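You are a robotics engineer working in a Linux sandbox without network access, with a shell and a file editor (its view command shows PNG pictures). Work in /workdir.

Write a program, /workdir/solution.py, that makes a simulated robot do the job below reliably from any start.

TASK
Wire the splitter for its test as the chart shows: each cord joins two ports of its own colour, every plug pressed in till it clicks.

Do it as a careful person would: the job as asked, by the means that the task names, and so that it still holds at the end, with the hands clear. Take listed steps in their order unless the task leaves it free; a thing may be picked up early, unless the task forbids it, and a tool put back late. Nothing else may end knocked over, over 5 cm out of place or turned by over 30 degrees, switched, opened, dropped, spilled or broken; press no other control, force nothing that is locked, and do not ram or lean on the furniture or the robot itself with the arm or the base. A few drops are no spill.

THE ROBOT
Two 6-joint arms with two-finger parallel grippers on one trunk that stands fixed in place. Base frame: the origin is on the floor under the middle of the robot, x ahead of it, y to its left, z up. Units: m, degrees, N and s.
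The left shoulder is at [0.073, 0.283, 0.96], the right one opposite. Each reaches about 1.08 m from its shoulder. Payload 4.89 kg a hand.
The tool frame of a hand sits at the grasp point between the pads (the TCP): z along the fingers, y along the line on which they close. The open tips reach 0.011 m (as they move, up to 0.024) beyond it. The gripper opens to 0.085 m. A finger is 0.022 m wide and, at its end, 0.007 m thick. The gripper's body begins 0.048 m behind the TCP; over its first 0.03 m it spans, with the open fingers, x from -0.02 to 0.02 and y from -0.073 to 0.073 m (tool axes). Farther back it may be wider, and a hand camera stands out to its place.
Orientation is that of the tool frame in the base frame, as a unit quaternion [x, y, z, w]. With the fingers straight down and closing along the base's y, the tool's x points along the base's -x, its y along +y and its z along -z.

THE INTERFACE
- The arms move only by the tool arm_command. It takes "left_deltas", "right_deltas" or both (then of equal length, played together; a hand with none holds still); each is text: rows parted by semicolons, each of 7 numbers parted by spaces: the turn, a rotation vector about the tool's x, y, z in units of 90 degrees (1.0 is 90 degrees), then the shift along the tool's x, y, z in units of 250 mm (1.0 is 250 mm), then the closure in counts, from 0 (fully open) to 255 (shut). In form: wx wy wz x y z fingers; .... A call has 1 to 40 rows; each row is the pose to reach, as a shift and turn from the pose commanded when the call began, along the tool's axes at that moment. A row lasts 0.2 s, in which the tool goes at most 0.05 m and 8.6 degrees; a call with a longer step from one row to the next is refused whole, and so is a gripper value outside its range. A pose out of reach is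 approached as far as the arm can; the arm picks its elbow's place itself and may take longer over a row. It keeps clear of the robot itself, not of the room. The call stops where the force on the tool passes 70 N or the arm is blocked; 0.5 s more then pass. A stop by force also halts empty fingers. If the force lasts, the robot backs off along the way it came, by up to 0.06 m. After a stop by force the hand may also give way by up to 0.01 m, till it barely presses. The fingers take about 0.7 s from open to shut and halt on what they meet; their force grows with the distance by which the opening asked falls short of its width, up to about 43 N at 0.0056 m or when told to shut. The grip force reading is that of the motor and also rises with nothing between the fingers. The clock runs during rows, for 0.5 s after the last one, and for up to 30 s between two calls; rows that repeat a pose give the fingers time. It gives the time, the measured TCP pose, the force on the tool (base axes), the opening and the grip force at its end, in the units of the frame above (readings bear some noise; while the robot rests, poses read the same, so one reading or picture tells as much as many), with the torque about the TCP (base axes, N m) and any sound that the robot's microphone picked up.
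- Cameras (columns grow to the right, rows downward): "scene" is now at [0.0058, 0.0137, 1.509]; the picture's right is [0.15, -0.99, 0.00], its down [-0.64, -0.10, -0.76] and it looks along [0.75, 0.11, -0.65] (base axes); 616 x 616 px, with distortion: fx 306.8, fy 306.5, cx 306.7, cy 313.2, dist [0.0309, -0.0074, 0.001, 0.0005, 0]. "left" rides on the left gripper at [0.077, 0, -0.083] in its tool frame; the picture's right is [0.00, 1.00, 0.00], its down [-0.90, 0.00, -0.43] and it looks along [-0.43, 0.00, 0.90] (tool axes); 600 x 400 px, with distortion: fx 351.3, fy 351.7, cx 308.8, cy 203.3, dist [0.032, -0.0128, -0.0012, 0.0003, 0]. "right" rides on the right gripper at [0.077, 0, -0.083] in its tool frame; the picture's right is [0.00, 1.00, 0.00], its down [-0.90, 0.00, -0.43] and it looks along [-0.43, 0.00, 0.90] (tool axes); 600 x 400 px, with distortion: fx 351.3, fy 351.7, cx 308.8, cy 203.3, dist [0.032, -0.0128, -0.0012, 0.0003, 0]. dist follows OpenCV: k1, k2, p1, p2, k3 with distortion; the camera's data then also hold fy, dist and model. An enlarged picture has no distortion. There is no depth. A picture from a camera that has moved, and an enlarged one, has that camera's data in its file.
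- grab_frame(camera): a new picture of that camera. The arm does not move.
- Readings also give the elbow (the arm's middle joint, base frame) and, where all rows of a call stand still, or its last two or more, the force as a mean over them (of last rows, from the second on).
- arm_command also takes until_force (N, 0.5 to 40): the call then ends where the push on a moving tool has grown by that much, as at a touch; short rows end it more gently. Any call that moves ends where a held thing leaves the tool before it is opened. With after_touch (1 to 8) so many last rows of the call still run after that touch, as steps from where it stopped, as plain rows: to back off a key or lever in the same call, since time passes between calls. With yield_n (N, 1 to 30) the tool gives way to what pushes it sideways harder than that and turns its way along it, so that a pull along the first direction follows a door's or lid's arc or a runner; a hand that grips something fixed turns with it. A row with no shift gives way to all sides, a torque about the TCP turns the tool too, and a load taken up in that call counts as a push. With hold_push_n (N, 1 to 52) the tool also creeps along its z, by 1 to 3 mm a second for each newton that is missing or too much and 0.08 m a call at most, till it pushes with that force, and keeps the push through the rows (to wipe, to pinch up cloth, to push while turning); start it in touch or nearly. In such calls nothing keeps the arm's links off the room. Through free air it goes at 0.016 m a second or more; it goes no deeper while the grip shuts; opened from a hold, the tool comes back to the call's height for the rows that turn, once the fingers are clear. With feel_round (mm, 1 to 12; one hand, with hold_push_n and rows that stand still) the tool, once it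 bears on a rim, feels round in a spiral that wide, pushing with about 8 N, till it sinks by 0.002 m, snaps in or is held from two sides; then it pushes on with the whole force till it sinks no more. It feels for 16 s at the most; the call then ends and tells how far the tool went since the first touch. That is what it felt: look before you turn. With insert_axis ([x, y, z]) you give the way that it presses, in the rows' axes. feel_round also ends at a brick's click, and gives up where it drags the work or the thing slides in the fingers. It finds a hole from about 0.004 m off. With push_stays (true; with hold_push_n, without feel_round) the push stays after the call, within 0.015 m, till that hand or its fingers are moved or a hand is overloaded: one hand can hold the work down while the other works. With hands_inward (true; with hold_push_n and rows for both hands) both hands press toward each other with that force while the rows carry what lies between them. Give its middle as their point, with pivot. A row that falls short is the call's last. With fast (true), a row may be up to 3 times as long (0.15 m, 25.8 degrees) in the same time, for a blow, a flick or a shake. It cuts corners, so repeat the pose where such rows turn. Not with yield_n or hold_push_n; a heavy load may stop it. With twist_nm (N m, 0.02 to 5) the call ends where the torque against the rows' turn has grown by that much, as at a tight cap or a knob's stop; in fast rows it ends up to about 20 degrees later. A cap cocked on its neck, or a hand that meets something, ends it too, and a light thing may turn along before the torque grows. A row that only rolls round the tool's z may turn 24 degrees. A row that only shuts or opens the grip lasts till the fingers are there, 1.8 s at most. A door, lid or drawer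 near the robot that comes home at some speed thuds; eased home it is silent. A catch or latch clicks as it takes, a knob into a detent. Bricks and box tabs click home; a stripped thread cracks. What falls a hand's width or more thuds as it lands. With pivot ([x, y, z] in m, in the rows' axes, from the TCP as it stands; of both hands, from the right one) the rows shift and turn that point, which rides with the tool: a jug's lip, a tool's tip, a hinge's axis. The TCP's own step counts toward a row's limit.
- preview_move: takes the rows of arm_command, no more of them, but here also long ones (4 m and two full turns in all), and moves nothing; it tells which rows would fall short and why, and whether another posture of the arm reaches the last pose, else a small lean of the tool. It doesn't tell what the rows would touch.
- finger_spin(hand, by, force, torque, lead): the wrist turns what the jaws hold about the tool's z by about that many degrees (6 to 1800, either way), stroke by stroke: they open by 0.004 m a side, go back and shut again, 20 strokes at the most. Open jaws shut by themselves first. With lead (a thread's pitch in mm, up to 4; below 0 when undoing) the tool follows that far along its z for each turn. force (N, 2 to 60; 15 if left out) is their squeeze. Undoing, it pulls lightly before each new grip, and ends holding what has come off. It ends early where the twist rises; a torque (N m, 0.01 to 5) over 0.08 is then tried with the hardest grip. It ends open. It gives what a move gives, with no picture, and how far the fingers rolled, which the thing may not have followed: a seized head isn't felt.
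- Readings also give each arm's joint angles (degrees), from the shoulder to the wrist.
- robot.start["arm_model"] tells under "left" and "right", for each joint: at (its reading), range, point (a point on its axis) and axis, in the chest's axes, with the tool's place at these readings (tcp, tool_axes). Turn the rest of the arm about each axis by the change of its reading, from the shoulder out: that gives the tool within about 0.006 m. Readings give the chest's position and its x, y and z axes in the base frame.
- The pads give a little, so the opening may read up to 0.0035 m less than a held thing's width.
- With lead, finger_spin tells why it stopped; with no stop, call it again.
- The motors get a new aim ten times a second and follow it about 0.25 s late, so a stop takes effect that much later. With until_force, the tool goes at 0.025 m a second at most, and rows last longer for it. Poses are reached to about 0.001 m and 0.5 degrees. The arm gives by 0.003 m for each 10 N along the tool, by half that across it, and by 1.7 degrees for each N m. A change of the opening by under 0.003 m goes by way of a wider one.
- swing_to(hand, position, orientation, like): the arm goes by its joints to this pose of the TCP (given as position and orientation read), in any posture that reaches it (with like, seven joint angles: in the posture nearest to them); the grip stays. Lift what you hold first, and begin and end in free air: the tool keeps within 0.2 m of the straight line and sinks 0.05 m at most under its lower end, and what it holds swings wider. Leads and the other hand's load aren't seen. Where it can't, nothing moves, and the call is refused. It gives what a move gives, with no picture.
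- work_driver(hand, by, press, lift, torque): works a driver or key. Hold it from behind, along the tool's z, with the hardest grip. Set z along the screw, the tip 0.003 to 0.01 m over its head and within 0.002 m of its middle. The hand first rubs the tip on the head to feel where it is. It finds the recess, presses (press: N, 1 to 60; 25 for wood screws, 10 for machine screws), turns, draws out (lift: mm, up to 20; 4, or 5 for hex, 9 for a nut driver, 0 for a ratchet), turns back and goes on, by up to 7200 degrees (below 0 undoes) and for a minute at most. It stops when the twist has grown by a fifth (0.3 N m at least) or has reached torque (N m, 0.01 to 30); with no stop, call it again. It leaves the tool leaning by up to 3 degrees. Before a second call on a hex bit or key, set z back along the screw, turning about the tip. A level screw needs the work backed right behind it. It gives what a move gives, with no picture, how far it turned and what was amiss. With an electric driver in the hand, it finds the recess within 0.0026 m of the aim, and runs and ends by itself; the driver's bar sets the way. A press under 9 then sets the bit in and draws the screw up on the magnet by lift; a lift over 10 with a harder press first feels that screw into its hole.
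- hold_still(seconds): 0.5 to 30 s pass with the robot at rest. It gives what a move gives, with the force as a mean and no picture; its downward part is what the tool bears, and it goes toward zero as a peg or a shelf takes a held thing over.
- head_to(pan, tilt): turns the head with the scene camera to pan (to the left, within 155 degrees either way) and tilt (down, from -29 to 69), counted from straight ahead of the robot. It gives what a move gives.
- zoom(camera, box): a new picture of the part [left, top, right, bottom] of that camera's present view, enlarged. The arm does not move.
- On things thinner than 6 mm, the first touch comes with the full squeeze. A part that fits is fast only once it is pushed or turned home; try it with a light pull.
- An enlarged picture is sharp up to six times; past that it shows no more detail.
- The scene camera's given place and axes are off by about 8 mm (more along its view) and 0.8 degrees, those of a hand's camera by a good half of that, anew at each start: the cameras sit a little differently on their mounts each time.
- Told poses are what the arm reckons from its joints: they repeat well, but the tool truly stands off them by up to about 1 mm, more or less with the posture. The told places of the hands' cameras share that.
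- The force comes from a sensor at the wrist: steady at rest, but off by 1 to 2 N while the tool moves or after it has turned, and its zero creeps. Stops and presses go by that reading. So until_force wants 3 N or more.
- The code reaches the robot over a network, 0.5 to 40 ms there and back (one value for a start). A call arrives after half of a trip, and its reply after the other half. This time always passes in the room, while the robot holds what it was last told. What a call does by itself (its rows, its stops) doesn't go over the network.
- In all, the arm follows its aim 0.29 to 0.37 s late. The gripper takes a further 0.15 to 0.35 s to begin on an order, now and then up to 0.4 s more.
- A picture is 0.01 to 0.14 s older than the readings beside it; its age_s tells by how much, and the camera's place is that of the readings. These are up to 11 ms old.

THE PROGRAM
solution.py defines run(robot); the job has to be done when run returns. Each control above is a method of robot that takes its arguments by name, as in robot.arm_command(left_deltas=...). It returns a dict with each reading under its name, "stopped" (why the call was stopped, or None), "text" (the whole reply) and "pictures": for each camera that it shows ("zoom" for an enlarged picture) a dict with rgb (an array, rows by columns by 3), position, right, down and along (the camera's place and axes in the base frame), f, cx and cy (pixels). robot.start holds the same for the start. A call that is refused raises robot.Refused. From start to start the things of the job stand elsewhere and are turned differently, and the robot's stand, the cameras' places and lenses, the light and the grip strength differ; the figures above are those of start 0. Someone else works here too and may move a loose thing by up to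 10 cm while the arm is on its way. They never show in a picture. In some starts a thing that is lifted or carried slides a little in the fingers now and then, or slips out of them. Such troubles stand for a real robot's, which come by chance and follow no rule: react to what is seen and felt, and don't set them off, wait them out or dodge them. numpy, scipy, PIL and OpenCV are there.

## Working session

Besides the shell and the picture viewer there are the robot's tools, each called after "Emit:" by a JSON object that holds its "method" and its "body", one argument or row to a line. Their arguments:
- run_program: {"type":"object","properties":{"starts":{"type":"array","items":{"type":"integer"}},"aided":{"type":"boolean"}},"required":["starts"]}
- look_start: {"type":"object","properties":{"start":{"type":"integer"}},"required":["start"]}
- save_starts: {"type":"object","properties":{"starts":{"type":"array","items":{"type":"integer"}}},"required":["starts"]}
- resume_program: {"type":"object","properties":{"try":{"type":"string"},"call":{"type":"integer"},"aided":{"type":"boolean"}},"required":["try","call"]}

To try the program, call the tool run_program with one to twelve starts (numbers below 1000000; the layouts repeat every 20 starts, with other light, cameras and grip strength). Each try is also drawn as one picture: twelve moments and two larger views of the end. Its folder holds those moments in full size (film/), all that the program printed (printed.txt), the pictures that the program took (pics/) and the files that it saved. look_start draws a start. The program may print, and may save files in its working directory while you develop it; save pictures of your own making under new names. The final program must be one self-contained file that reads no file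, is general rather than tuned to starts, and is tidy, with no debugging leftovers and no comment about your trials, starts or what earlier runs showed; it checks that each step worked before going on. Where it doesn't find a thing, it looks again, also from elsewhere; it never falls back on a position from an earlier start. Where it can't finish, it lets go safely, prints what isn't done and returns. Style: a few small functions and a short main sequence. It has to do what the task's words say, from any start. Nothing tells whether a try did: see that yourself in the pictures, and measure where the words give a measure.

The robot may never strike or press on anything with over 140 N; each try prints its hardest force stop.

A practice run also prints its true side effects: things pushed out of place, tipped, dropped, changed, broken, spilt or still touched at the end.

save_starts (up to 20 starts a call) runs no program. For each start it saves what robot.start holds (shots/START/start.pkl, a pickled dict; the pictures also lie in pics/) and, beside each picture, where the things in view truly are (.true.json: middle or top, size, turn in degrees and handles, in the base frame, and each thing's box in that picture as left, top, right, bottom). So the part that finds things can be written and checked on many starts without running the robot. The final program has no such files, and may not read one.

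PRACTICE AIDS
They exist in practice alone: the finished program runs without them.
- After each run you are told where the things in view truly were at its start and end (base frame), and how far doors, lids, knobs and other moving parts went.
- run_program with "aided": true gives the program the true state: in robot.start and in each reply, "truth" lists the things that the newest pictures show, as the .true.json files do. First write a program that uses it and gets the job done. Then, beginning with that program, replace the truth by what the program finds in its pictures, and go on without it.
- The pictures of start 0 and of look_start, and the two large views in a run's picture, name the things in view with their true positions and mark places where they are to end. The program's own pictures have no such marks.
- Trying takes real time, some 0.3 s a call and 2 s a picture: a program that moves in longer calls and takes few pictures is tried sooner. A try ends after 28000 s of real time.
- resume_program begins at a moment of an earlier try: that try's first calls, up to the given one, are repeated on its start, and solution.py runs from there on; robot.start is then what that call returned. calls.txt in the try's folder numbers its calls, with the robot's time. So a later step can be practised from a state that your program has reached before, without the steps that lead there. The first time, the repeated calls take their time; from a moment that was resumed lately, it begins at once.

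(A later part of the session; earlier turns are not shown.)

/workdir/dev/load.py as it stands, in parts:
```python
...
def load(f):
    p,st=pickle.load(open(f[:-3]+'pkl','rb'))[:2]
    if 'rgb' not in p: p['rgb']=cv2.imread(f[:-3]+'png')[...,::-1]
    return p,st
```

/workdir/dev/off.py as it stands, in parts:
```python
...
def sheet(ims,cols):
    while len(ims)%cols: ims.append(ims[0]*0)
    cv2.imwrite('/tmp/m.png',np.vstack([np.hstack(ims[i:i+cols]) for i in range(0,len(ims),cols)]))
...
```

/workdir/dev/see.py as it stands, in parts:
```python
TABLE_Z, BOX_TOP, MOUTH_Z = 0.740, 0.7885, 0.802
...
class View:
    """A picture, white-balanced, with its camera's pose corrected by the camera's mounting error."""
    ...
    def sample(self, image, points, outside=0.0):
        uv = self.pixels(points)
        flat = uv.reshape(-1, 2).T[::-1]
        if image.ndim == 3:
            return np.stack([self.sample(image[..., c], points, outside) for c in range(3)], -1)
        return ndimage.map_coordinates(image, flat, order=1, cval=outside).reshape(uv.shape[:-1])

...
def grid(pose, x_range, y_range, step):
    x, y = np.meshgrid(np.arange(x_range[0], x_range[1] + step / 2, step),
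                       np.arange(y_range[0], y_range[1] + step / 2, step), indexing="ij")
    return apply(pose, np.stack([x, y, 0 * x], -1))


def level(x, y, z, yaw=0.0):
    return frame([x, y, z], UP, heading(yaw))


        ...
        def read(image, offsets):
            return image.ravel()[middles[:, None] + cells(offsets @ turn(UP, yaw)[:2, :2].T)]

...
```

```bash
cd /workdir && cat dev/dbg.py dev/off.py dev/sum.py dev/mo.py dev/dry.py
```

```text
# ---- development only ----
import pickle, time, sys, traceback, builtins, copy
np.set_printoptions(precision=4, suppress=True, linewidth=250)
class D: n=0; cell=None; t0=time.time(); calls=0; f=None; tag=''
def log(*a):
    if D.f is None: D.f=open('log.txt','w')
    D.f.write(f"[{D.calls} {D.cell.state['t'] if D.cell else 0:.0f}s] "+' '.join(str(x) for x in a)+'\n'); D.f.flush()
def mm(v): return '('+','.join(f'{x*1e3:.1f}' for x in v)+')'
def pz(T): return mm(T[:3,3])+' z'+str(T[:3,2].round(2))
class Spy:
    def __init__(s,r): s.r=r; s.start=r.start; s.Refused=r.Refused
    def __getattr__(s,k):
        f=getattr(s.r,k)
        def g(**kw):
            D.calls+=1; r=f(**kw)
            if k=='arm_command':
                if r['stopped'] or r.get('heard'): log('   cmd',[x for x in kw if 'deltas' in x],(r['stopped'] or '')[:130],'HEARD' if r.get('heard') else '',r.get('heard') or '',[l[-45:] for l in r['text'].split('\n') if 'first touch' in l] or '')
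            return r
        return g
_ci=Cell.__init__
def ci(self,robot): _ci(self,robot); D.cell=self
Cell.__init__=ci
_view=Cell.view
def view_(self,hand,picture=None):
    v=_view(self,hand,picture); return v
def store(hand,p,kind):
    name=f'{D.n:03d}_{D.tag}_{sys._getframe(3).f_code.co_name if kind=="z" else "f"}_{hand[0]}'.replace(' ',''); D.n+=1
    cv2.imwrite(name+'.jpg',p['rgb'][...,::-1],[cv2.IMWRITE_JPEG_QUALITY,97,cv2.IMWRITE_JPEG_SAMPLING_FACTOR,cv2.IMWRITE_JPEG_SAMPLING_FACTOR_444])
    c=D.cell; pickle.dump(({k:v for k,v in p.items() if k!='rgb'},{k:v for k,v in c.state.items() if k!='pictures'},dict(hand=hand,mounts=c.mounts,grey=c.grey,boxes=c.boxes,seated=set(c.seated))),open(name+'.pkl','wb'))
    p['name']=name; return name
_pic=Cell.picture
def pic(self,hand):
    p=_pic(self,hand); store(hand,p,'f'); return p
Cell.picture=pic
def view_(self,hand,picture=None):
    picture=picture or self.picture(hand)
    if 'name' not in picture: store(hand,picture,'z')
    v=_view(self,hand,picture); v.name=picture['name']; v.raw=picture['rgb']; return v
Cell.view=view_
def overlay(view,plug,text=''):
    im=getattr(view,'im',None)
    if im is None: im=view.im=np.clip(view.raw[...,::-1]*1.3,0,255).astype(np.uint8).copy()
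    for part in PLUG_PARTS:
        cv2.polylines(im,[cv2.convexHull((view.pixels(apply(plug,part))*16).astype(np.int32))],True,(255,255,255),1,cv2.LINE_AA,4)
    cv2.putText(im,text,tuple(int(v) for v in np.clip(view.pixels(plug[:3,3]),20,380)),0,.5,(255,0,255),1)
    cv2.imwrite('o'+view.name+'.jpg',im)
def wrap(name,show):
    f=globals()[name]
    def g(*a,**k):
        r=f(*a,**k)
        try: show(r,*a,**k)
        except Exception: log('dbg error',traceback.format_exc())
        return r
    globals()[name]=g
def s_fit(r,views,colour,guesses,*a):
    who=sys._getframe(2).f_code.co_name
    if who=='study_plug' and len(guesses)<3: return
    d=inv(guesses[0])@r[0]
    log('  fit',views[-1].name,f'{r[1]:.2f}',mm(d[:3,3]),Rotation.from_matrix(d[:3,:3]).as_rotvec(degrees=True).round(0),pz(r[0]),f'roll{np.degrees(np.arcsin(r[0][2,0])):.0f}' if who=='study_plug' else '')
    for v in views:
        if who!='height_in_port': v.im=None
        overlay(v,r[0],f'{r[1]:.2f}')
wrap('best_fit',s_fit)
def s_spot(r,view,colour,*a):
    if '_f_' in view.name:
        for s,p in r: overlay(view,p,f'{s:.2f}')
wrap('spot_plugs',s_spot)
wrap('find_plugs',lambda r,c,*a:log(' plugs',len(c.overview),[mm(middle_of(p))+f'{yaw_of(p[:3,2]):.0f}' for p in r]))
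wrap('plugs_for',lambda r,*a:log(' ours',{k:mm(middle_of(p)) for k,p in r.items()}))
wrap('kinship',lambda r,c,col,a,b:r>1 and log('  kin',f'{r:.1f}',mm(middle_of(a)[:2]),mm(middle_of(b)[:2])))
wrap('adjust',lambda r,*a:log(' adjust',len(r[2]),{b:mm(T[:3,3])+f'{np.degrees(np.arctan2(T[1,0],T[0,0])):.1f}' for b,T in r[1].items()}))
wrap('choose_grasp',lambda r,*a:log(' grasp',*((r[1].hand,r[1].lean,f'{r[1].cost:.2f}',pz(r[1].pose)) if r else [None])))
wrap('pick_up',lambda r,c,*a:log(' *rear' if r.end else ' picked',r.hand[0],*([] if r.end else [r.lean,c.state[r.hand+'_opening'],pz(c.held[r.hand])])))
wrap('plan_handover',lambda r,*a:log(' plan giver',pz(r[0]),'plug',pz(r[1]),'x',r[1][:3,0].round(2)))
wrap('measure_hold',lambda r,c,h,*a:log(' hold',h,c.state[h+'_opening'],'tool in plug',pz(inv(c.held[h])),mm(finger_ends(c.held[h]))))
wrap('height_in_port',lambda r,c,h,n:log(' height',r if r is None else round(r*1e3,1),n))
wrap('lay_down',lambda r,c,h,n:log(' laid',mm(c.places[n])))
wrap('clutter',lambda r,*a:sys._getframe(2).f_code.co_name=='approach' and log('  clutter',f'{r:.3f}'))
def s_box(r,view,box,*a):
    if a:
        d=inv(D.cell.boxes[box])@r[1]; mv=norm(d[:2,3])>.004 or abs(yaw_of(d[:3,0]))>2.5
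        log(' *box' if mv or r[0]<.55 else '  box',box,f'{r[0]:.2f}',mm(d[:2,3]),f'{yaw_of(d[:3,0]):.1f}')
wrap('spot_box',s_box)
def s_mouth(r,view,port,*a):
    if '_f_' not in view.name: log('  mouth' if r is not None else ' *nomouth',*([view.name,mm(r-port[:3,3])] if r is not None else []))
wrap('find_mouth',s_mouth)
_fing=Cell.fingers
def fing(self,hand,closure):
    w=_fing(self,hand,closure)
    if closure==SHUT:
        who=sys._getframe(1).f_code.co_name
        log(f' *w{w*1e3:.1f}' if who=='relocate' or who=='grip' and not squarely(w,sys._getframe(1).f_locals['grasp'].end) else f'  shut {w*1e3:.1f}')
    return w
Cell.fingers=fing
_rel=relocate
def relocate(cell,*a): log(' *reloc'); return _rel(cell,*a)
CAP=2600
_connect=connect
def connect(cell,name,*a,**k):
    if time.time()-D.t0>CAP: raise RuntimeError('time cap')
    D.tag=name; log('=====',name,f'real {time.time()-D.t0:.0f}')
    pickle.dump({k:v for k,v in cell.__dict__.items() if k not in('robot','state','lenses','overview')},open(f'state_{D.calls}.pkl','wb'))
    return _connect(cell,name,*a,**k)
def print(*a):
    log('!!',*a)
    if 'one:' in str(a[0]): builtins.print(*a)
_run=run
def run(robot):
    import os
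    if RESUME:
        st=pickle.load(open(RESUME,'rb')); D.calls=int(RESUME.split('_')[-1][:-4])
        first=pickle.load(open(RESUME.rsplit('/',1)[0]+'/first.pkl','rb'))
        spy=Spy(robot); now=spy.start; spy.start=first
        def ci2(self,robot): ci(self,robot); self.__dict__.update(st); self.state=now
        Cell.__init__=ci2; globals()['calibrate']=lambda cell:None
    else:
        spy=Spy(robot); first=robot.start
    pickle.dump(first,open('first.pkl','wb'))
    if ONLY:
        CHART[:]=[CHART[k] for k in ONLY]; w=wire
        def wire1(cell):
            w(cell); raise Trouble('only some rows')
        globals()['wire']=wire1
    try: _run(spy)
    except Exception:
        log(traceback.format_exc()); builtins.print(traceback.format_exc()[-400:])
    D.tag='end'; v=View(first['pictures']['scene'])
    p=robot.zoom(camera='scene',box=[int(x) for x in np.r_[v.pixels([0.8,D.cell.boxes['splitter'][1,3]*0.7,0.78])-[115,77],v.pixels([0.8,D.cell.boxes['splitter'][1,3]*0.7,0.78])+[115,77]]])['pictures']['zoom']
    cv2.imwrite('end.jpg',p['rgb'][...,::-1]); log(f'real {time.time()-D.t0:.0f}')
for m in 'kin see job'.split(): exec(open(f'/workdir/dev/{m}.py').read())
import pickle,glob,sys,time
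np.set_printoptions(precision=4,suppress=True,linewidth=220)
def L(run,n):
    f=sorted(glob.glob(f'/workdir/runs/{run}*/{n:03d}_*.pkl'))[0]
    p,st,c=pickle.load(open(f,'rb')); p['rgb']=cv2.imread(f[:-3]+'jpg')[...,::-1]
    v=View(p,c['mounts'][c['hand']],c['grey'][c['hand']]); v.raw=p['rgb']; v.st=st; v.c=c; v.hand=c['hand']; v.p=p
    return v
def pose_of(st,hand):
    T=np.eye(4); T[:3,:3]=Rotation.from_quat(st[hand+'_orientation']).as_matrix(); T[:3,3]=st[hand+'_position']; return T
def mm(v): return '('+','.join(f'{x*1e3:.1f}' for x in v)+')'
def rel(a,b):
    d=inv(a)@b; return mm(d[:3,3])+str(Rotation.from_matrix(d[:3,:3]).as_rotvec(degrees=True).round(1))
def draw(view,plugs,k=2,size=300,tint=None):
    im=np.clip(view.raw[...,::-1]*1.4,0,255).astype(np.uint8) if tint is None else cv2.cvtColor((tint*200).astype(np.uint8),cv2.COLOR_GRAY2BGR)
    im=cv2.resize(im,None,fx=k,fy=k,interpolation=cv2.INTER_CUBIC)
    for plug,col in zip(plugs,[(255,255,255),(255,0,255),(0,255,0)]):
        for part in PLUG_PARTS:
            cv2.polylines(im,[cv2.convexHull((((view.pixels(apply(plug,part))+.5)*k-.5)*16).astype(np.int32))],True,col,1,cv2.LINE_AA,4)
    c=(view.pixels(middle_of(plugs[0]))*k).astype(int); im=cv2.copyMakeBorder(im,400,400,400,400,0)
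    return im[c[1]+400-size:c[1]+400+size,c[0]+400-size//2:c[0]+400+size//2]
def sheet(ims,cols):
    while len(ims)%cols: ims.append(ims[0]*0)
    cv2.imwrite('/tmp/m.png',np.vstack([np.hstack(ims[i:i+cols]) for i in range(0,len(ims),cols)]))
def fake(run,n,state=None):
    v=L(run,n); c=Cell.__new__(Cell)
    fs=sorted(glob.glob(f'/workdir/runs/{run}/state_*.pkl'),key=lambda f:int(f.split('_')[-1][:-4]))
    T={int(l.split()[0]):float(l.split()[1]) for l in open(f'/workdir/runs/{run}/calls.txt') if l[0].isdigit()}
    fs=[f for f in fs if T[int(f.split('_')[-1][:-4])]<=v.st['t']]
    c.__dict__.update(pickle.load(open(fs[-1],'rb'))); c.state=dict(v.st); c.boxes=v.c['boxes']; c.overview=[]
    return c
def put(c,hand,T):
    c.state[hand+'_position']=T[:3,3].copy(); c.state[hand+'_orientation']=Rotation.from_matrix(T[:3,:3]).as_quat()
import sys,glob,re
for d in sorted(glob.glob(f'/workdir/runs/{sys.argv[1]}*')):
    out=[]; last=None
    for l in open(d+'/log.txt'):
        m=re.match(r'\[(\d+) (\d+)s\] (.*)',l)
        if not m: out.append(l.strip()[:150]); continue
        c,t,x=m.groups()
        if x.startswith('====='):
            n=x[6:].split(' real')[0]; out.append(('| '+n if n!=last else '/')+f'@{c}'); last=n
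        elif x.startswith('!!'): out.append('{'+re.sub(r'^.{3,5}: ','',x[3:])[:60]+'}')
        elif 'HEARD' in x:
            h=x.split('HEARD')[1].split('[')[0].strip(); out.append('+' if h=='snap' else f'<{h}>')
        elif x.startswith(' laid'): out.append('laid')
        elif x.startswith(' *'): out.append(x[2:])
        elif x.startswith(' height'):
            h=x.split()[1]
            if h=='None' or abs(float(h))>2.5: out.append('h'+h)
        elif x.startswith('real'): out.append(f'[{t}s sim, {x}]')
    print(d.split('/')[-1],' '.join(out))
# montage by run:number list, e.g. mo.py 4 450 012_start2:25,26 012_start1:93
import sys,cv2,numpy as np,glob,os
cols=int(sys.argv[1]); W=int(sys.argv[2]); H=W*2//3; ims=[]
for a in sys.argv[3:]:
    d,ns=a.split(':'); d='/workdir/runs/'+(d if 'start' in d else d.replace('_','_start'))
    for n in ns.split(','):
        if n.isdigit(): fs=glob.glob(f'{d}/o{int(n):03d}_*.jpg') or glob.glob(f'{d}/{int(n):03d}_*.jpg')
        elif n[0]=='r' and n[1:].isdigit(): fs=glob.glob(f'{d}/{int(n[1:]):03d}_*.jpg')
        else: fs=sorted(glob.glob(f'{d}/{n}.jpg'))
        for f in fs:
            im=cv2.resize(cv2.imread(f),(W,H),interpolation=cv2.INTER_AREA if W<600 else cv2.INTER_CUBIC)
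            cv2.putText(im,d.split('start')[-1]+':'+os.path.basename(f)[:-4],(3,14),0,.5,(255,255,0),1); ims.append(im)
while len(ims)%cols: ims.append(np.zeros((H,W,3),np.uint8))
cv2.imwrite('/tmp/m.png',np.vstack([np.hstack(ims[i:i+cols]) for i in range(0,len(ims),cols)]))
exec(open('/workdir/dev/off.py').read())
import collections
rng=np.random.default_rng(int(sys.argv[1])); N=int(sys.argv[2])
ROWS=[0]; LOW=[1]
def play(self,routes,**o):
    for h,r in routes.items():
        if 'until_force' not in o and 'feel_round' not in o:
            cl=min(clearance(self,h,p) for p in r)
            if cl<0.001 and cl<clearance(self,h,self.pose(h))-0.002: BAD.append(f'clear {cl*1e3:.0f} in '+sys._getframe(2).f_code.co_name)
        if min(joint_margin(h,p) for p in r)<-1: BAD.append('joint in '+sys._getframe(2).f_code.co_name)
        put(self,h,r[-1])
    ROWS[0]+=max(map(len,routes.values()))+2.5; self.heard.add('snap')
Cell.play=play
def fingers(self,hand,closure):
    self.closure[hand]=closure
    if closure!=SHUT: self.held.pop(hand,None); return .018
    P=self.plug(OTHER[hand]) if OTHER[hand] in self.held else TRUE[0]
    return NARROW if abs(self.pose(hand)[:3,1]@P[:3,0])>.64 else WIDE
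Cell.fingers=fingers
Cell.view=lambda *a:None
study_plug=lambda c,h,col,p,v:TRUE[0]
clutter=lambda *a:0
measure_hold=lambda c,h,col:c.plug(h)
aim=lambda *a:True
track_box=lambda *a:True
check_seat=lambda *a:None
def relocate(*a): raise Trouble('reloc')
_ph=plan_handover
def plan_handover(c,g,hold,end,name):
    r=_ph(c,g,hold,end,name); P=r[1]; INFO.append(f'{"N" if end==NOSE else "R"} z{P[2,3]:.2f} rise{np.degrees(np.arcsin(P[2,2])):.0f} down{-P[2,0]:.2f}'); return r
res=collections.Counter()
for k in range(N):
    c=fake(f'015_start{rng.integers(4)}',16); BAD=[]; INFO=[]; ROWS[0]=0
    dy=rng.uniform(-.05,.05); c.boxes={b:shifted(T,[0,dy,0]) for b,T in c.boxes.items()}
    order=list(itertools.chain(*CHART)); i=rng.integers(12); name=order[i]; c.seated=set(order[:i])
    c.places={n:port_pose(c.boxes,n)[:3,3] for n in c.seated}
    while True:
        m=np.array([rng.uniform(.63,.81),rng.uniform(-.17,.17),.745])
        if i%2==0 or norm(m-c.places[OTHER_END[name]])<.33: break
    yaw=rng.uniform(-180,180) if i%2 else rng.choice([-90,90])+rng.uniform(-30,30)
    plug=frame(m-.018*heading(yaw),heading(yaw),np.cross(UP,heading(yaw))); roll=rng.uniform(0,180) if i%2 else 0
    TRUE=[swung(plug,plug[:3,3],plug[:3,2],roll)]; c.places[name]=m; c.awkward=[]; c.held={}
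    plugs_for=lambda c,n:{n:plug}
    for h in SIDE: put(c,h,lookouts(SIDE[h])[0])
    t=time.time()
    try: connect(c,name); out='ok'
    except Trouble as e: out=str(e)
    res[out]+=1
    if out!='ok' or BAD or len(sys.argv)>3: print(name,m[:2].round(2),f'yaw{yaw:.0f} roll{roll:.0f}',out,set(BAD) or '',INFO,f'{ROWS[0]*.2:.0f}s cpu{time.time()-t:.1f}')
print(res)
```

```bash
cd /workdir && python3 dev/sum.py 017; ls runs; python3 dev/mo.py 3 500 017_2:99,100,103,104,111,112 
```

```text
017_start2 | 1310@26 {the right hand fell short of its goal} {the right hand fell short of its goal} {no way to lay the plug down} {no way to lay the plug down} {the left hand fell short of its goal} {the right hand fell short of its goal} /@58 {the yellow plug can't be grasped where it lies} /@70 {the yellow plug can't be grasped where it lies} /@82 reloc w2.3 laid /@102 + | IN A@141 {the yellow plug can't be grasped where it lies} /@153 reloc w9.9 laid /@173 w10.3 {the yellow plug can't be grasped where it lies} /@187 reloc w12.9 laid /@204 w12.4 w12.9 w12.4 w12.9 {the fingers didn't shut squarely on the yellow plug} /@236 reloc w12.9 laid /@256 + h-2.6 | CH 1@295 {the blue plug can't be grasped where it lies} /@303 {the blue plug can't be grasped where it lies} /@312 reloc w2.3 laid /@329 {the blue plug can't be grasped where it lies} /@337 + | OUT 1@373 {the blue plug can't be grasped where it lies} /@381 reloc w6.0 laid /@398 rear l + | CH 2@443 w12.9 nomouth + | OUT 2@493 reloc {neither hand can get at the orange plug or its cord} /@511 {the orange plug isn't where it was seen} /@521 reloc {neither hand can get at the orange plug or its cord} /@539 {no loose orange plug was found} /@553 reloc {neither hand can get at the orange plug or its cord} /@571 reloc {neither hand can get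 at the orange plug or its cord} /@589 {the orange plug isn't where it was seen} | CH 4@605 {the brown plug can't be grasped where it lies} /@613 + | OUT 4@649 {something is in the way of the left hand} /@660 reloc w9.9 laid /@677 rear l + | CH 3@722 nomouth + | OUT 3@770 + | 1550@806 + | IN B@842 w9.9 rear r + h-2.9 | OUT 2@925 {the orange plug isn't where it was seen} /@935 reloc {something is in the way of the right hand} /@950 {the orange plug isn't where it was seen} /@960 reloc {something is in the way of the right hand} /@975 {the orange plug isn't where it was seen} /@988 reloc {something is in the way of the right hand} /@1009 {the orange plug isn't where it was seen} /@1055 reloc {something is in the way of the right hand} /@1073 {the orange plug isn't where it was seen} /@1086 reloc {something is in the way of the right hand} /@1101 {the orange plug isn't where it was seen} /@1114 reloc {something is in the way of the right hand} /@1132 {the orange plug isn't where it was seen} /@1148 reloc {neither hand can get at the orange plug or its cord} {Not done: no plug is seated in OUT 2.} [1945s sim, real 2407]
017_start3 | 1310@28 + | IN A@64 + | CH 1@100 + | OUT 1@136 w10.0 rear l + | CH 2@186 + | OUT 2@222 w10.0 rear l + | CH 4@272 {the brown plug can't be grasped where it lies} /@280 + | OUT 4@319 rear l + | CH 3@364 + | OUT 3@400 + | 1550@436 + | IN B@472 w10.0 rear r + {all twelve plugs are seated.} [962s sim, real 1253]
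002_start0
003_start0
004_start0
005_start0
006_start0
007_start0
008_start15
008_start17
008_start18
008_start2
008_start4
008_start6
009_start0
010_start0
011_start0
012_start0
012_start1
012_start2
012_start3
013_start1
014_start1
015_start0
015_start1
015_start2
015_start3
016_start2
017_start2
017_start3
018_start2
```

View /tmp/m.png

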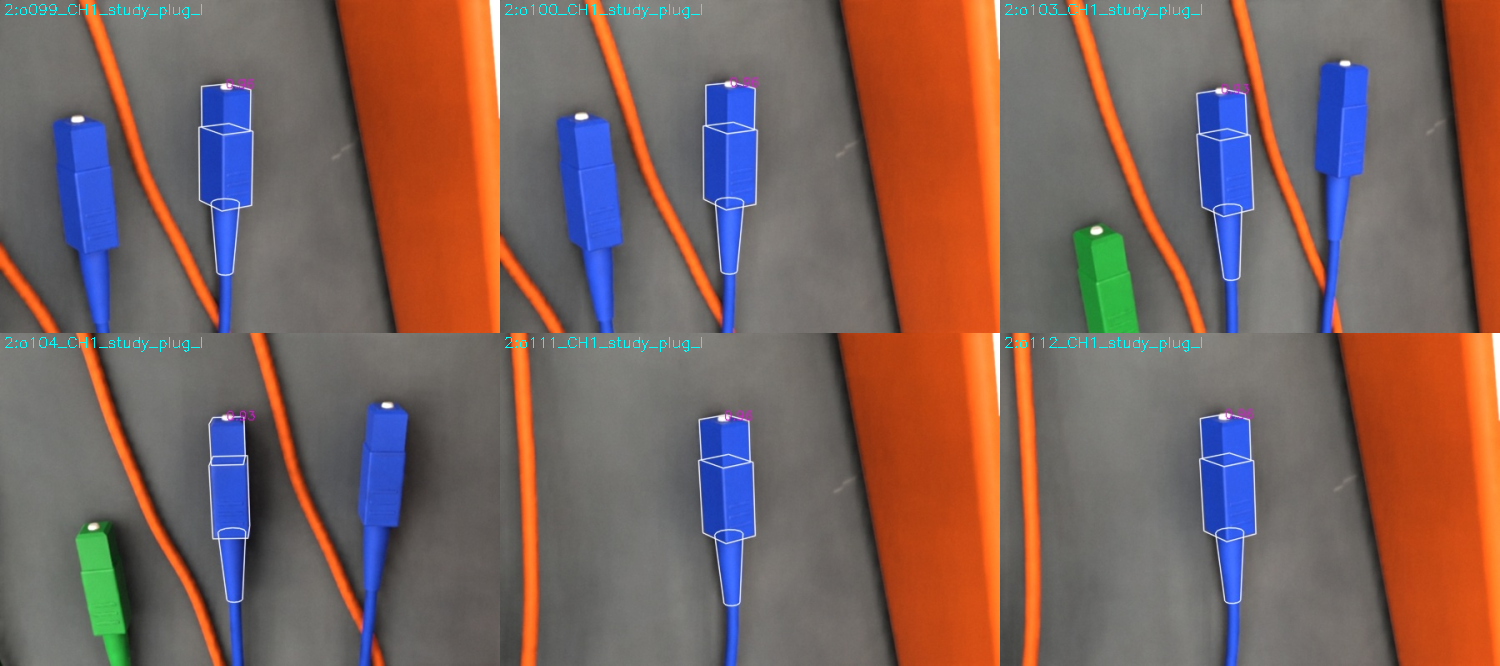

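```bash
cd /workdir && grep -n "CH 2\|OUT 1\|CH 1\|plugs\|laid" runs/017_start2/log.txt | sed -n 14,44p | cut -c1-150; ls runs/017_start2/*_f_*.jpg | grep -v "/o" | sed -n 45,80p | xargs -n1 basename | tr '\n' ' '
```

```text
137:[242 398s]  plugs 4 ['(697.3,17.4,745.0)78', '(662.8,27.9,745.0)78', '(680.8,150.3,745.0)-18']
143:[256 430s]  laid (660.0,208.0,743.0)
145:[262 437s]  plugs 4 ['(662.8,26.4,745.0)78', '(697.3,17.4,745.0)78', '(680.7,203.9,745.0)-24']
168:[295 494s] ===== CH 1 real 562
169:[298 496s]  plugs 2 ['(812.7,-120.9,745.0)-102', '(778.2,-116.4,745.0)-102']
170:[298 496s]  ours {'OUT 1': '(812.7,-120.9,745.0)', 'CH 1': '(778.2,-116.4,745.0)'}
176:[302 503s] !! CH 1: the blue plug can't be grasped where it lies
177:[303 510s] ===== CH 1 real 573
178:[306 512s]  plugs 2 ['(812.7,-120.9,745.0)-102', '(778.2,-114.9,745.0)-102']
179:[306 512s]  ours {'CH 1': '(812.7,-120.9,745.0)', 'OUT 1': '(778.2,-114.9,745.0)'}
185:[311 521s] !! CH 1: the blue plug can't be grasped where it lies
186:[312 526s] ===== CH 1 real 584
187:[315 528s]  plugs 2 ['(778.2,-114.9,745.0)-102', '(812.7,-120.9,745.0)-102']
188:[315 528s]  ours {'CH 1': '(778.2,-114.9,745.0)', 'OUT 1': '(812.7,-120.9,745.0)'}
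192:[329 558s]  laid (656.0,-114.0,743.0)
193:[329 558s] ===== CH 1 real 619
194:[332 560s]  plugs 2 ['(812.7,-120.9,745.0)-102', '(657.5,-97.2,745.0)-42']
195:[332 560s]  ours {'OUT 1': '(812.7,-120.9,745.0)', 'CH 1': '(657.5,-97.2,745.0)'}
201:[336 566s] !! CH 1: the blue plug can't be grasped where it lies
202:[337 573s] ===== CH 1 real 629
203:[340 575s]  plugs 2 ['(814.2,-119.4,745.0)-102', '(657.5,-97.2,745.0)-42']
204:[340 575s]  ours {'CH 1': '(814.2,-119.4,745.0)', 'OUT 1': '(657.5,-97.2,745.0)'}
224:[373 631s]  height -2.1 CH 1
225:[373 631s] ===== OUT 1 real 723
226:[376 634s]  plugs 2 ['(825.9,-122.5,745.0)-84']
227:[376 634s]  ours {'OUT 1': '(825.9,-122.5,745.0)'}
233:[380 640s] !! OUT 1: the blue plug can't be grasped where it lies
234:[381 647s] ===== OUT 1 real 735
235:[384 649s]  plugs 2 ['(824.4,-121.0,745.0)-84']
236:[384 649s]  ours {'OUT 1': '(824.4,-121.0,745.0)'}
240:[398 678s]  laid (764.0,-66.0,743.0)
062_INA_f_l.jpg 063_INA_f_l.jpg 064_INA_f_l.jpg 065_INA_f_r.jpg 068_INA_f_l.jpg 069_INA_f_r.jpg 070_INA_f_l.jpg 071_INA_f_l.jpg 072_INA_f_l.jpg 073_INA_f_r.jpg 074_INA_f_l.jpg 075_INA_f_r.jpg 078_INA_f_l.jpg 079_INA_f_r.jpg 080_INA_f_l.jpg 081_INA_f_r.jpg 082_INA_f_l.jpg 083_INA_f_l.jpg 084_INA_f_l.jpg 085_INA_f_r.jpg 086_INA_f_l.jpg 087_INA_f_r.jpg 094_INA_f_r.jpg 097_CH1_f_l.jpg 098_CH1_f_r.jpg 101_CH1_f_l.jpg 102_CH1_f_r.jpg 105_CH1_f_l.jpg 106_CH1_f_r.jpg 107_CH1_f_r.jpg 108_CH1_f_r.jpg 109_CH1_f_l.jpg 110_CH1_f_r.jpg 113_CH1_f_l.jpg 114_CH1_f_r.jpg 121_CH1_f_r.jpg 
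```

```bash
cd /workdir && ls runs/017_start2/*_f_*.jpg | grep -v "/o" | sed -n 81,110p | xargs -n1 basename | tr '\n' ' '; python3 dev/mo.py 3 600 017_2:r98,r110,r114,r123,r125,r129,r133,r146,end
```

```text
124_OUT1_f_l.jpg 125_OUT1_f_r.jpg 128_OUT1_f_l.jpg 129_OUT1_f_r.jpg 130_OUT1_f_r.jpg 131_OUT1_f_r.jpg 132_OUT1_f_l.jpg 133_OUT1_f_r.jpg 142_OUT1_f_l.jpg 145_CH2_f_l.jpg 146_CH2_f_r.jpg 147_CH2_f_l.jpg 148_CH2_f_r.jpg 149_CH2_f_l.jpg 150_CH2_f_r.jpg 151_CH2_f_l.jpg 152_CH2_f_r.jpg 159_CH2_f_r.jpg 162_OUT2_f_l.jpg 163_OUT2_f_r.jpg 164_OUT2_f_l.jpg 165_OUT2_f_r.jpg 166_OUT2_f_l.jpg 167_OUT2_f_r.jpg 168_OUT2_f_l.jpg 169_OUT2_f_r.jpg 170_OUT2_f_r.jpg 171_OUT2_f_r.jpg 172_OUT2_f_l.jpg 173_OUT2_f_r.jpg 
```

View /tmp/m.png

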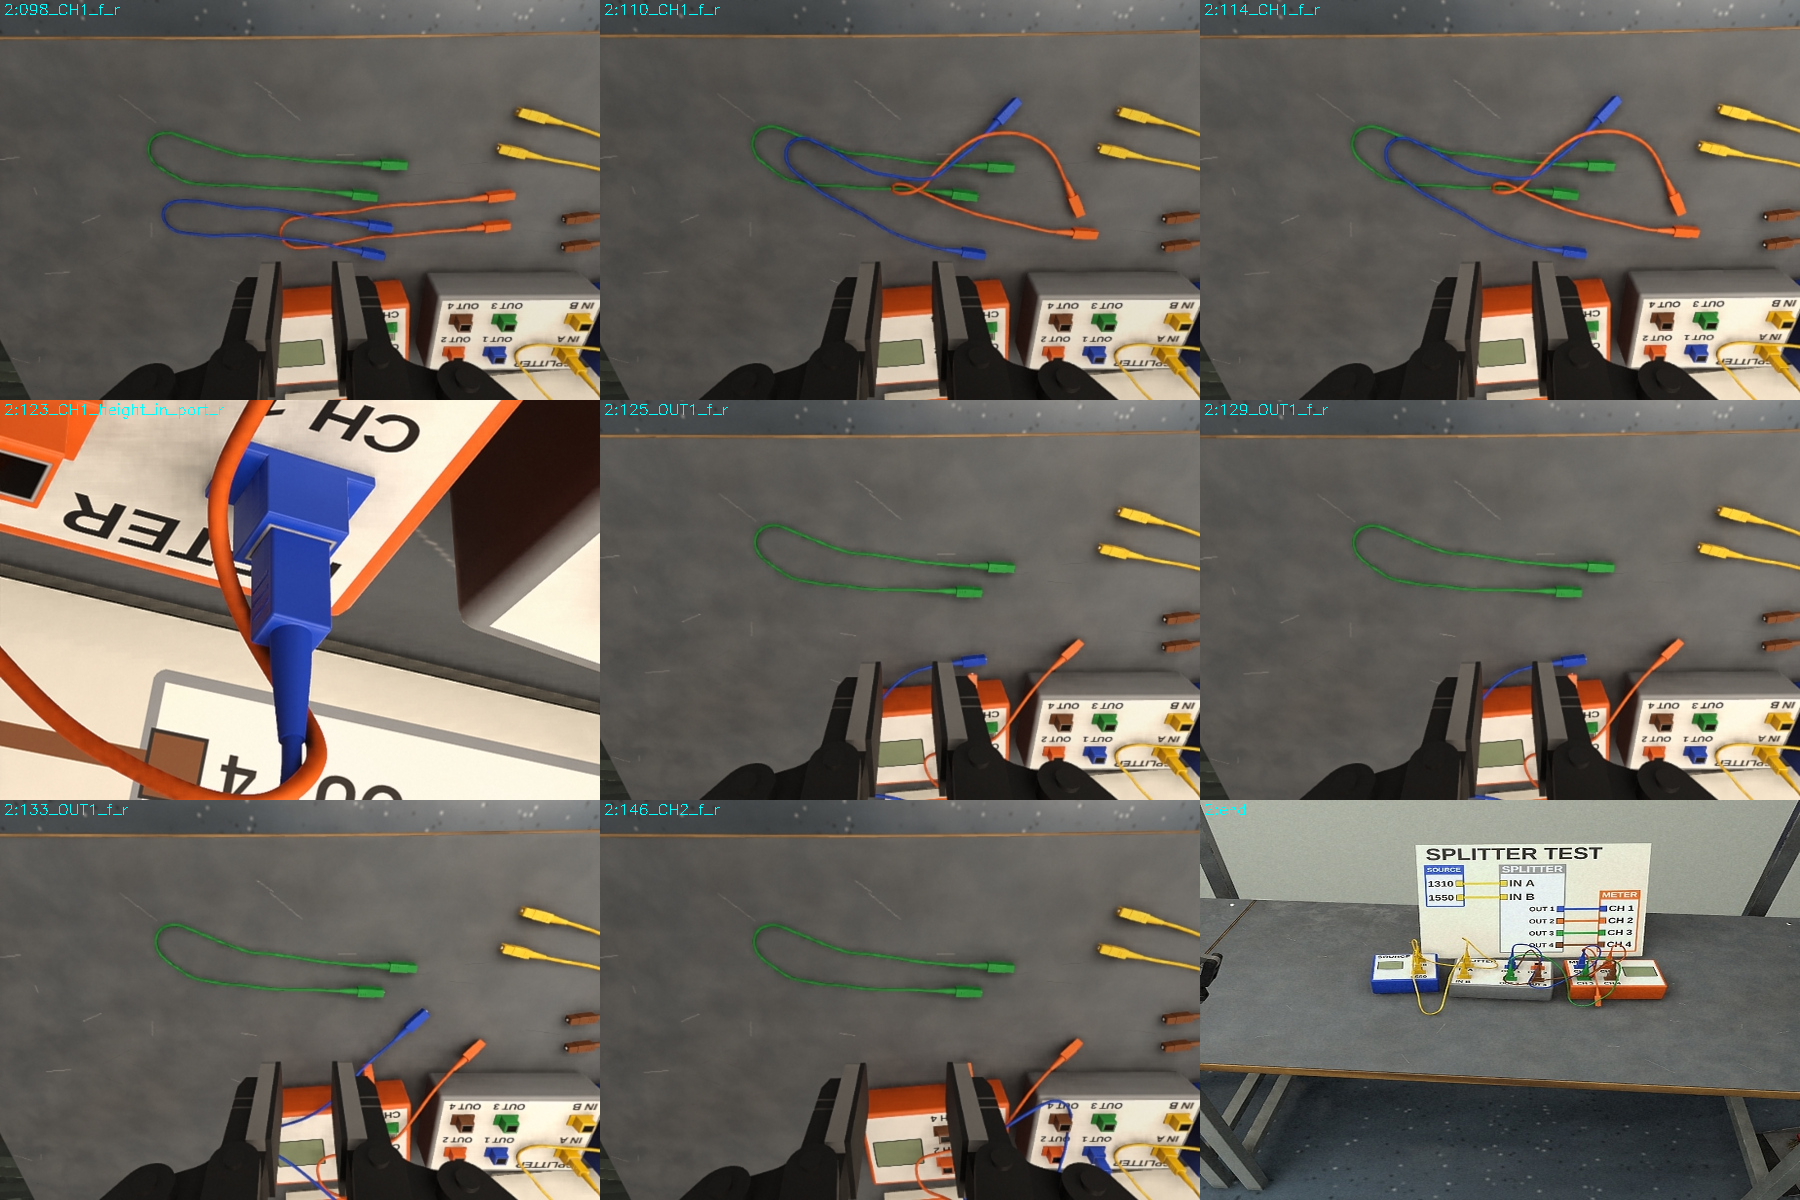

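```bash
cd /workdir && cat > dev/t_lay.py <<'E'
exec(open('/workdir/dev/off.py').read())
ims=[]
for s in range(20):
    st=pickle.load(open(f'/workdir/shots/{s}/start.pkl','rb'))
    p=st['pictures']['scene']; v=View(p,grey=np.ones(3))
    pts=grid(level(0,0,TABLE_Z),(0.58,0.9),(-0.42,0.42),0.0018)[::-1,::-1]
    im=v.sample(v.rgb,pts); g=np.median(im[60:],(0,1)); im=np.clip(im/g*95,0,255)
    m=im.mean(2,keepdims=True); im=np.clip(m+(im-m)*2.2,0,255).astype(np.uint8)[...,::-1].copy()
    cv2.putText(im,str(s),(3,14),0,.5,(255,255,0),1); ims.append(im)
sheet(ims,4)
E
python3 dev/t_lay.py
```

```text
(no output)
```

View /tmp/m.png

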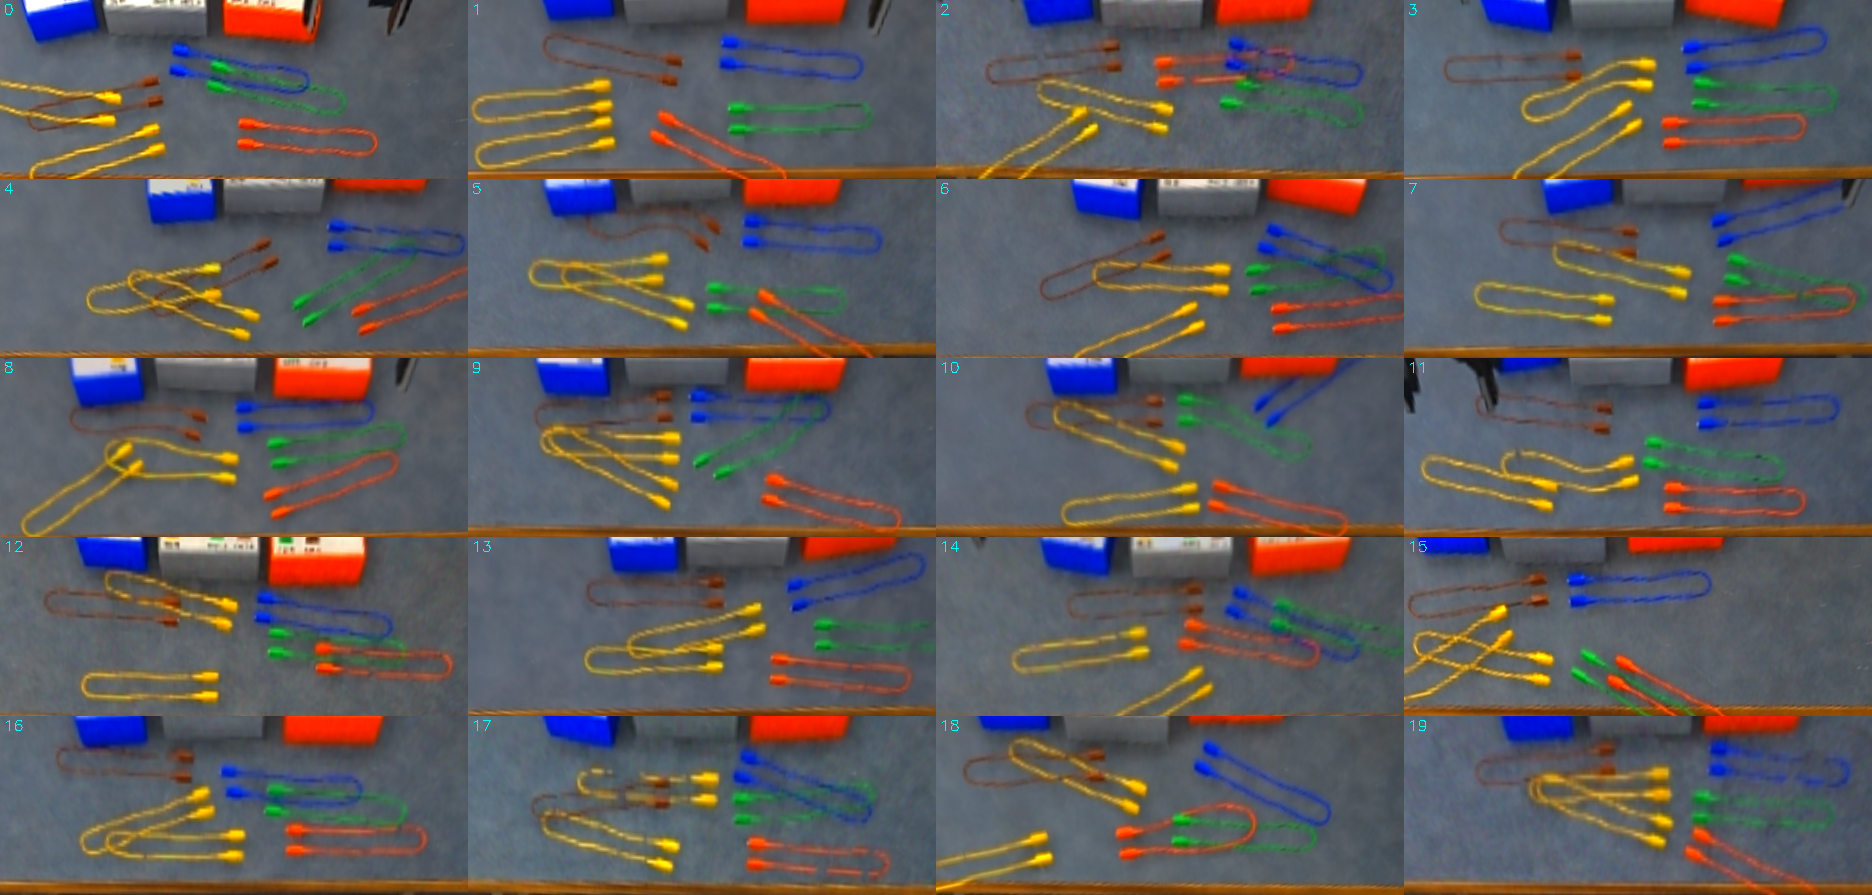

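```bash
cd /workdir && nproc; free -g | head -2; for d in runs/012* runs/015* runs/017*; do echo $d $(stat -c '%y' $d/first.pkl $d/log.txt 2>/dev/null| cut -c12-19) $(tail -1 $d/log.txt | cut -c1-60) pics $(ls $d/*.pkl | wc -l); done; python3 dev/sum.py 015 | cut -c1-1500; du -sh runs; df -h . | tail -1
```

```text
2
               total        used        free      shared  buff/cache   available
Mem:               3           0           3           0           0           3
runs/012_start0 06:58:06 07:15:38 [576 924s] real 1052 pics 196
runs/012_start1 06:58:05 07:28:25 [696 1251s] real 1820 pics 229
runs/012_start2 06:58:06 07:14:09 [572 876s] real 963 pics 202
runs/012_start3 06:58:05 07:23:55 [716 1114s] real 1550 pics 220
runs/015_start0 09:26:19 09:50:26 [669 1216s] real 1447 pics 226
runs/015_start1 09:26:20 09:58:10 [980 1717s] real 1909 pics 372
runs/015_start2 09:26:20 09:30:48 [125 223s] !! IN A: the right hand has no way to its goal pics 51
runs/015_start3 09:26:19 10:06:52 [968 1930s] real 2433 pics 325
runs/017_start2 11:53:37 12:33:44 [1200 1945s] real 2407 pics 496
runs/017_start3 11:53:36 12:14:29 [562 962s] real 1253 pics 188
015_start0 | 1310@28 + | IN A@64 {a cord lies at the yellow plug's nose} /@75 reloc w0.8 {the fingers missed the yellow plug and its cord} /@90 {a cord lies at the yellow plug's nose} /@101 reloc w8.4 laid /@118 + | CH 1@154 + | OUT 1@190 + | CH 2@226 + | OUT 2@262 {stopped in row 1 (right hand): the held thing left the tool;} laid /@293 {the orange plug isn't where it was seen} /@301 reloc w9.9 laid /@321 nomouth + | CH 4@357 nomouth {the left hand fell short of its goal} laid /@398 nomouth + | OUT 4@434 box splitter 0.64 (-7.0,-0.0) 0.6 + | CH 3@470 + | OUT 3@506 + | 1550@542 + | IN B@578 + box splitter 0.69 (-5.0,0.5) -0.4 box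 splitter 0.53 (-0.5,-0.5) 1.5 {the left hand fell short of its goal} box splitter 0.77 (7.0,-0.4) 0.5 {all twelve plugs are seated.} [1216s sim, real 1447]
015_start1 | 1310@28 box source 0.86 (-5.0,0.2) 0.5 + | IN A@64 + | CH 1@100 + | OUT 1@136 + | CH 2@172 + | OUT 2@208 box splitter 0.56 (-7.0,0.4) -0.5 nomouth {the splitter isn't where it was} laid /@249 {the orange plug isn't where it was seen} /@260 {a cord lies at the orange plug's nose} /@277 reloc w2.0 laid /@297 box splitter 0.60 (-8.5,0.4) 1.0 nomouth {the splitter isn't where it was} laid /@338 {the orange plug isn't where it was seen} /@352 reloc w9.5 laid | CH 4@375 + | OUT 4@411 box splitter 0.63 (-7.5,0.4) 0.8 + | CH 3@447 + | OUT 3@483 + | 1550@519 nomouth + | IN B@555 + box splitter 0.75 (1.2,4.9) -0.2 box splitter 0.84 (0.8,-5.0) 0.5 | OUT 2@633 reloc w2.7 laid /@653 <pop> {something is in the way of the right hand} box splitter 0.82 (-54.7,7.9) -29.0 hNone /@702 reloc {something is in the way of the left hand} /@718 reloc {neither hand can get at the orange plug or its cord} /@731 reloc {neither hand can get at the orange plug or its cord} /@744 {the orange plug isn't where it was seen} /@755 reloc {neither hand can get at the orange plug or its cord} | OUT 3@768 reloc w0.0 {the fingers missed the green plug and its cord} /@789 reloc w10.0 laid /@806 + | OUT 2@875 reloc {neither hand can get at the orange plug or its cord} /@885 reloc {neither hand can get at the orange plug or its cord} /@895 reloc {neither hand can get at the orange plug or its cord} /@905 reloc {neither hand can get at the orange plug or its cord} /@915 reloc {neither hand can get at the o
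015_start2 | 1310@28 + | IN A@67 {a cord lies at the yellow plug's nose} /@81 reloc w9.9 laid /@101 {stopped in row 11 (right hand): the force on the tool passed} {the right hand fell short of its goal} /@104 {stopped in row 1: the simulation cannot go on; the commanded} {the right hand has no way to its goal}
015_start3 | 1310@28 + | IN A@64 + | CH 1@100 + | OUT 1@136 + | CH 2@172 + | OUT 2@208 + | CH 4@244 + | OUT 4@280 + | CH 3@316 + | OUT 3@352 {the green plug isn't seen in the right hand} laid /@385 {the green plug isn't where it was seen} /@399 {the green plug isn't where it was seen} /@413 {the green plug isn't where it was seen} /@424 reloc w0.0 {the fingers missed the green plug and its cord} /@445 {stopped in row 6 (right hand): the force on the tool passed } {the right hand fell short of its goal} /@458 {a cord lies at the green plug's nose} | 1550@469 {a cord lies at the yellow plug's nose} /@480 {the fingers shut to 0.0 mm, not squarely on the yellow plug} /@494 reloc w1.6 laid /@511 {the fingers shut to 0.0 mm, not squarely on the yellow plug} /@525 {the fingers shut to 0.0 mm, not squarely on the yellow plug} /@539 reloc w8.4 laid /@556 {the fingers shut to 0.0 mm, not squarely on the yellow plug} | IN B@570 {the right hand shut to 0.0 mm on the yellow plug} laid /@598 {the fingers shut to 0.0 mm, not squarely on the yellow plug} /@612 {the right hand shut to 0.0 mm on the yellow plug} laid /@640 {the right hand shut to 0.0 mm on the yellow plug} laid /@671 {something is in the way of the left hand} /@683 {the right hand shut to 0.0 mm on the yellow plug} laid /@711 {the yellow plug isn't where it was seen} box meter 0.89 (-21.7,-3.7) 16.3 | OUT 3@755 {the right hand shut to 0.0 mm on the green plug} laid /@783 {the right hand shut to 0.0 mm on the green plug}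 laid /
1.3G	runs
/dev/vda        252G  2.8G   79G   4% /
```

```bash
cd /workdir && sed -n 60,135p runs/017_start3/calls.txt | cut -c1-70 | awk '{printf "%s %s %s | ", $1,$2,$3} END {print ""}'; sed -n 1,40p runs/017_start3/log.txt | cut -c1-170
```

```text
60 99.3 s | 61 100.8 s | 62 102.9 s | 63 104.3 s | 64 104.3 s | 65 106.9 s | 66 106.9 s | 67 107.9 s | 68 111.3 s | 69 113.1 s | 70 113.1 s | 71 115.1 s | 72 115.1 s | 73 117.5 s | 74 121.3 s | 75 122.6 s | 76 124.5 s | 77 127.0 s | 78 129.8 s | 79 129.8 s | 80 129.9 s | 81 131.0 s | 82 132.8 s | 83 134.3 s | 84 135.6 s | 85 139.4 s | 86 142.9 s | 87 146.8 s | 88 146.8 s | 89 146.9 s | 90 151.1 s | 91 151.1 s | 92 153.4 s | 93 155.7 s | 94 155.7 s | 95 157.6 s | 96 161.8 s | 97 163.5 s | 98 165.6 s | 99 167.1 s | 100 167.1 s | 101 169.4 s | 102 169.4 s | 103 169.9 s | 104 173.9 s | 105 175.8 s | 106 175.8 s | 107 178.0 s | 108 178.0 s | 109 179.7 s | 110 182.5 s | 111 183.8 s | 112 185.9 s | 113 189.1 s | 114 193.8 s | 115 193.8 s | 116 193.8 s | 117 195.0 s | 118 196.9 s | 119 198.4 s | 120 199.6 s | 121 204.3 s | 122 209.6 s | 123 213.5 s | 124 213.5 s | 125 213.6 s | 126 217.5 s | 127 217.5 s | 128 219.9 s | 129 222.1 s | 130 222.2 s | 131 224.1 s | 132 228.0 s | 133 229.3 s | 134 231.2 s | 135 232.6 s | 
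[28 34s]  adjust 85 {'splitter': '(895.5,35.8,802.9)-0.0', 'meter': '(902.9,-163.0,802.9)-12.3', 'source': '(900.2,208.1,802.9)-11.4'}
[28 34s]  adjust 98 {'splitter': '(895.2,35.8,802.4)-0.1', 'meter': '(903.5,-163.1,802.4)-12.2', 'source': '(900.2,208.1,802.4)-11.5'}
[28 34s]  adjust 98 {'splitter': '(895.2,35.8,802.4)-0.1', 'meter': '(903.5,-163.1,802.4)-12.2', 'source': '(900.3,208.0,802.4)-11.6'}
[28 34s] ===== 1310 real 50
[31 44s]  plugs 2 ['(664.5,21.5,745.0)120', '(696.0,41.0,745.0)120', '(740.4,7.0,745.0)84', '(774.9,-0.5,745.0)84']
[31 44s]   kin 2.6 (664.5,21.5) (696.0,41.0)
[31 44s]   kin 1.4 (696.0,41.0) (740.4,7.0)
[31 44s]   kin 6.4 (740.4,7.0) (774.9,-0.5)
[31 44s]  ours {'IN A': '(740.4,7.0,745.0)', '1310': '(774.9,-0.5,745.0)'}
[31 44s]  grasp right 0 3.60 (773.0,-18.4,766.5) z[ 0.  0. -1.]
[34 52s]   fit 016_1310_study_plug_r 0.95 (-0.1,0.2,0.0) [0. 0. 1.] (767.8,-18.9,747.5) z[ 0.16  0.99 -0.02] roll2
[36 55s]   fit 017_1310_study_plug_r 0.87 (-0.3,-0.6,0.2) [-1.  0.  2.] (770.4,-18.2,744.0) z[0.14 0.99 0.02] roll9
[36 55s]   clutter 0.000
[36 55s]   clutter 0.000
[39 61s]   shut 8.4
[40 63s]  picked r 0 0.0084 (-0.2,0.0,22.0) z[-1.    0.   -0.02]
[40 63s]  plan giver (718.4,79.8,915.1) z[-0.39  0.61 -0.69] plug (710.0,93.5,900.0) z[0.68 0.68 0.26] x [ 0.63 -0.37 -0.68]
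[44 69s]   fit 019_1310_measure_hold_r 0.66 (-0.9,-0.9,0.9) [-1.  1. -1.] (710.4,93.9,901.5) z[0.69 0.68 0.24] 
[44 69s]  hold right 0.0084 tool in plug (1.1,-21.1,-0.9) z[-0.01  1.   -0.01] (-12.1,9.9)
[47 74s]   shut 10.0
[53 85s]   fit 021_1310_measure_hold_r 0.73 (-0.7,0.5,-3.0) [-1. -1.  0.] (790.0,181.1,896.8) z[-0.01  0.01  1.  ] 
[53 85s]  hold left 0.01 tool in plug (-6.2,-0.7,42.9) z[ 0.49  0.01 -0.87] (16.6,27.3)
[55 89s]   box source 0.99 (1.0,0.2) 0.1
[58 94s]   mouth 023_1310_aim_l (-0.1,-0.0,0.0)
[60 95s]    cmd ['left_deltas'] stopped in row 3 (left hand): it sank and bears again, or is held from two sides; the commanded pose is now the measured one HEARD snap ['
[64 104s]   fit 024_1310_height_in_port_l 0.64 (-0.1,0.1,-1.4) [-0.  0. -0.] (916.8,180.1,792.3) z[0. 0. 1.] 
[64 104s]   fit 024_1310_height_in_port_l 0.54 (-0.0,0.0,-1.3) [-0. -0. -0.] (916.9,180.1,796.4) z[-0.  0.  1.] 
[64 104s]   fit 024_1310_height_in_port_l 0.40 (0.1,0.0,0.2) [-1.  0. -0.] (917.0,180.0,801.9) z[0.01 0.01 1.  ] 
[64 104s]  height -1.4 1310
[64 104s] ===== IN A real 184
[67 107s]  plugs 2 ['(664.5,21.5,745.0)120', '(696.0,41.0,745.0)120', '(745.4,3.2,745.0)54']
[67 107s]   kin 2.6 (664.5,21.5) (696.0,41.0)
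[67 107s]  ours {'IN A': '(745.4,3.2,745.0)'}
[67 107s]  grasp right 0 3.60 (734.8,-11.3,766.5) z[ 0.  0. -1.]
[70 113s]   fit 027_INA_study_plug_r 0.87 (-0.0,0.2,-0.0) [0. 0. 2.] (728.9,-9.8,747.3) z[ 0.63  0.77 -0.02] roll3
[72 115s]   fit 028_INA_study_plug_r 0.82 (-0.2,-0.4,0.1) [-0.  0.  2.] (731.2,-10.6,743.9) z[0.62 0.78 0.  ] roll10
[72 115s]   clutter 0.000
[72 115s]   clutter 0.000
[75 123s]   shut 8.4
[76 124s]  picked r 0 0.0084 (-0.2,0.0,22.4) z[-1.  0. -0.]
```

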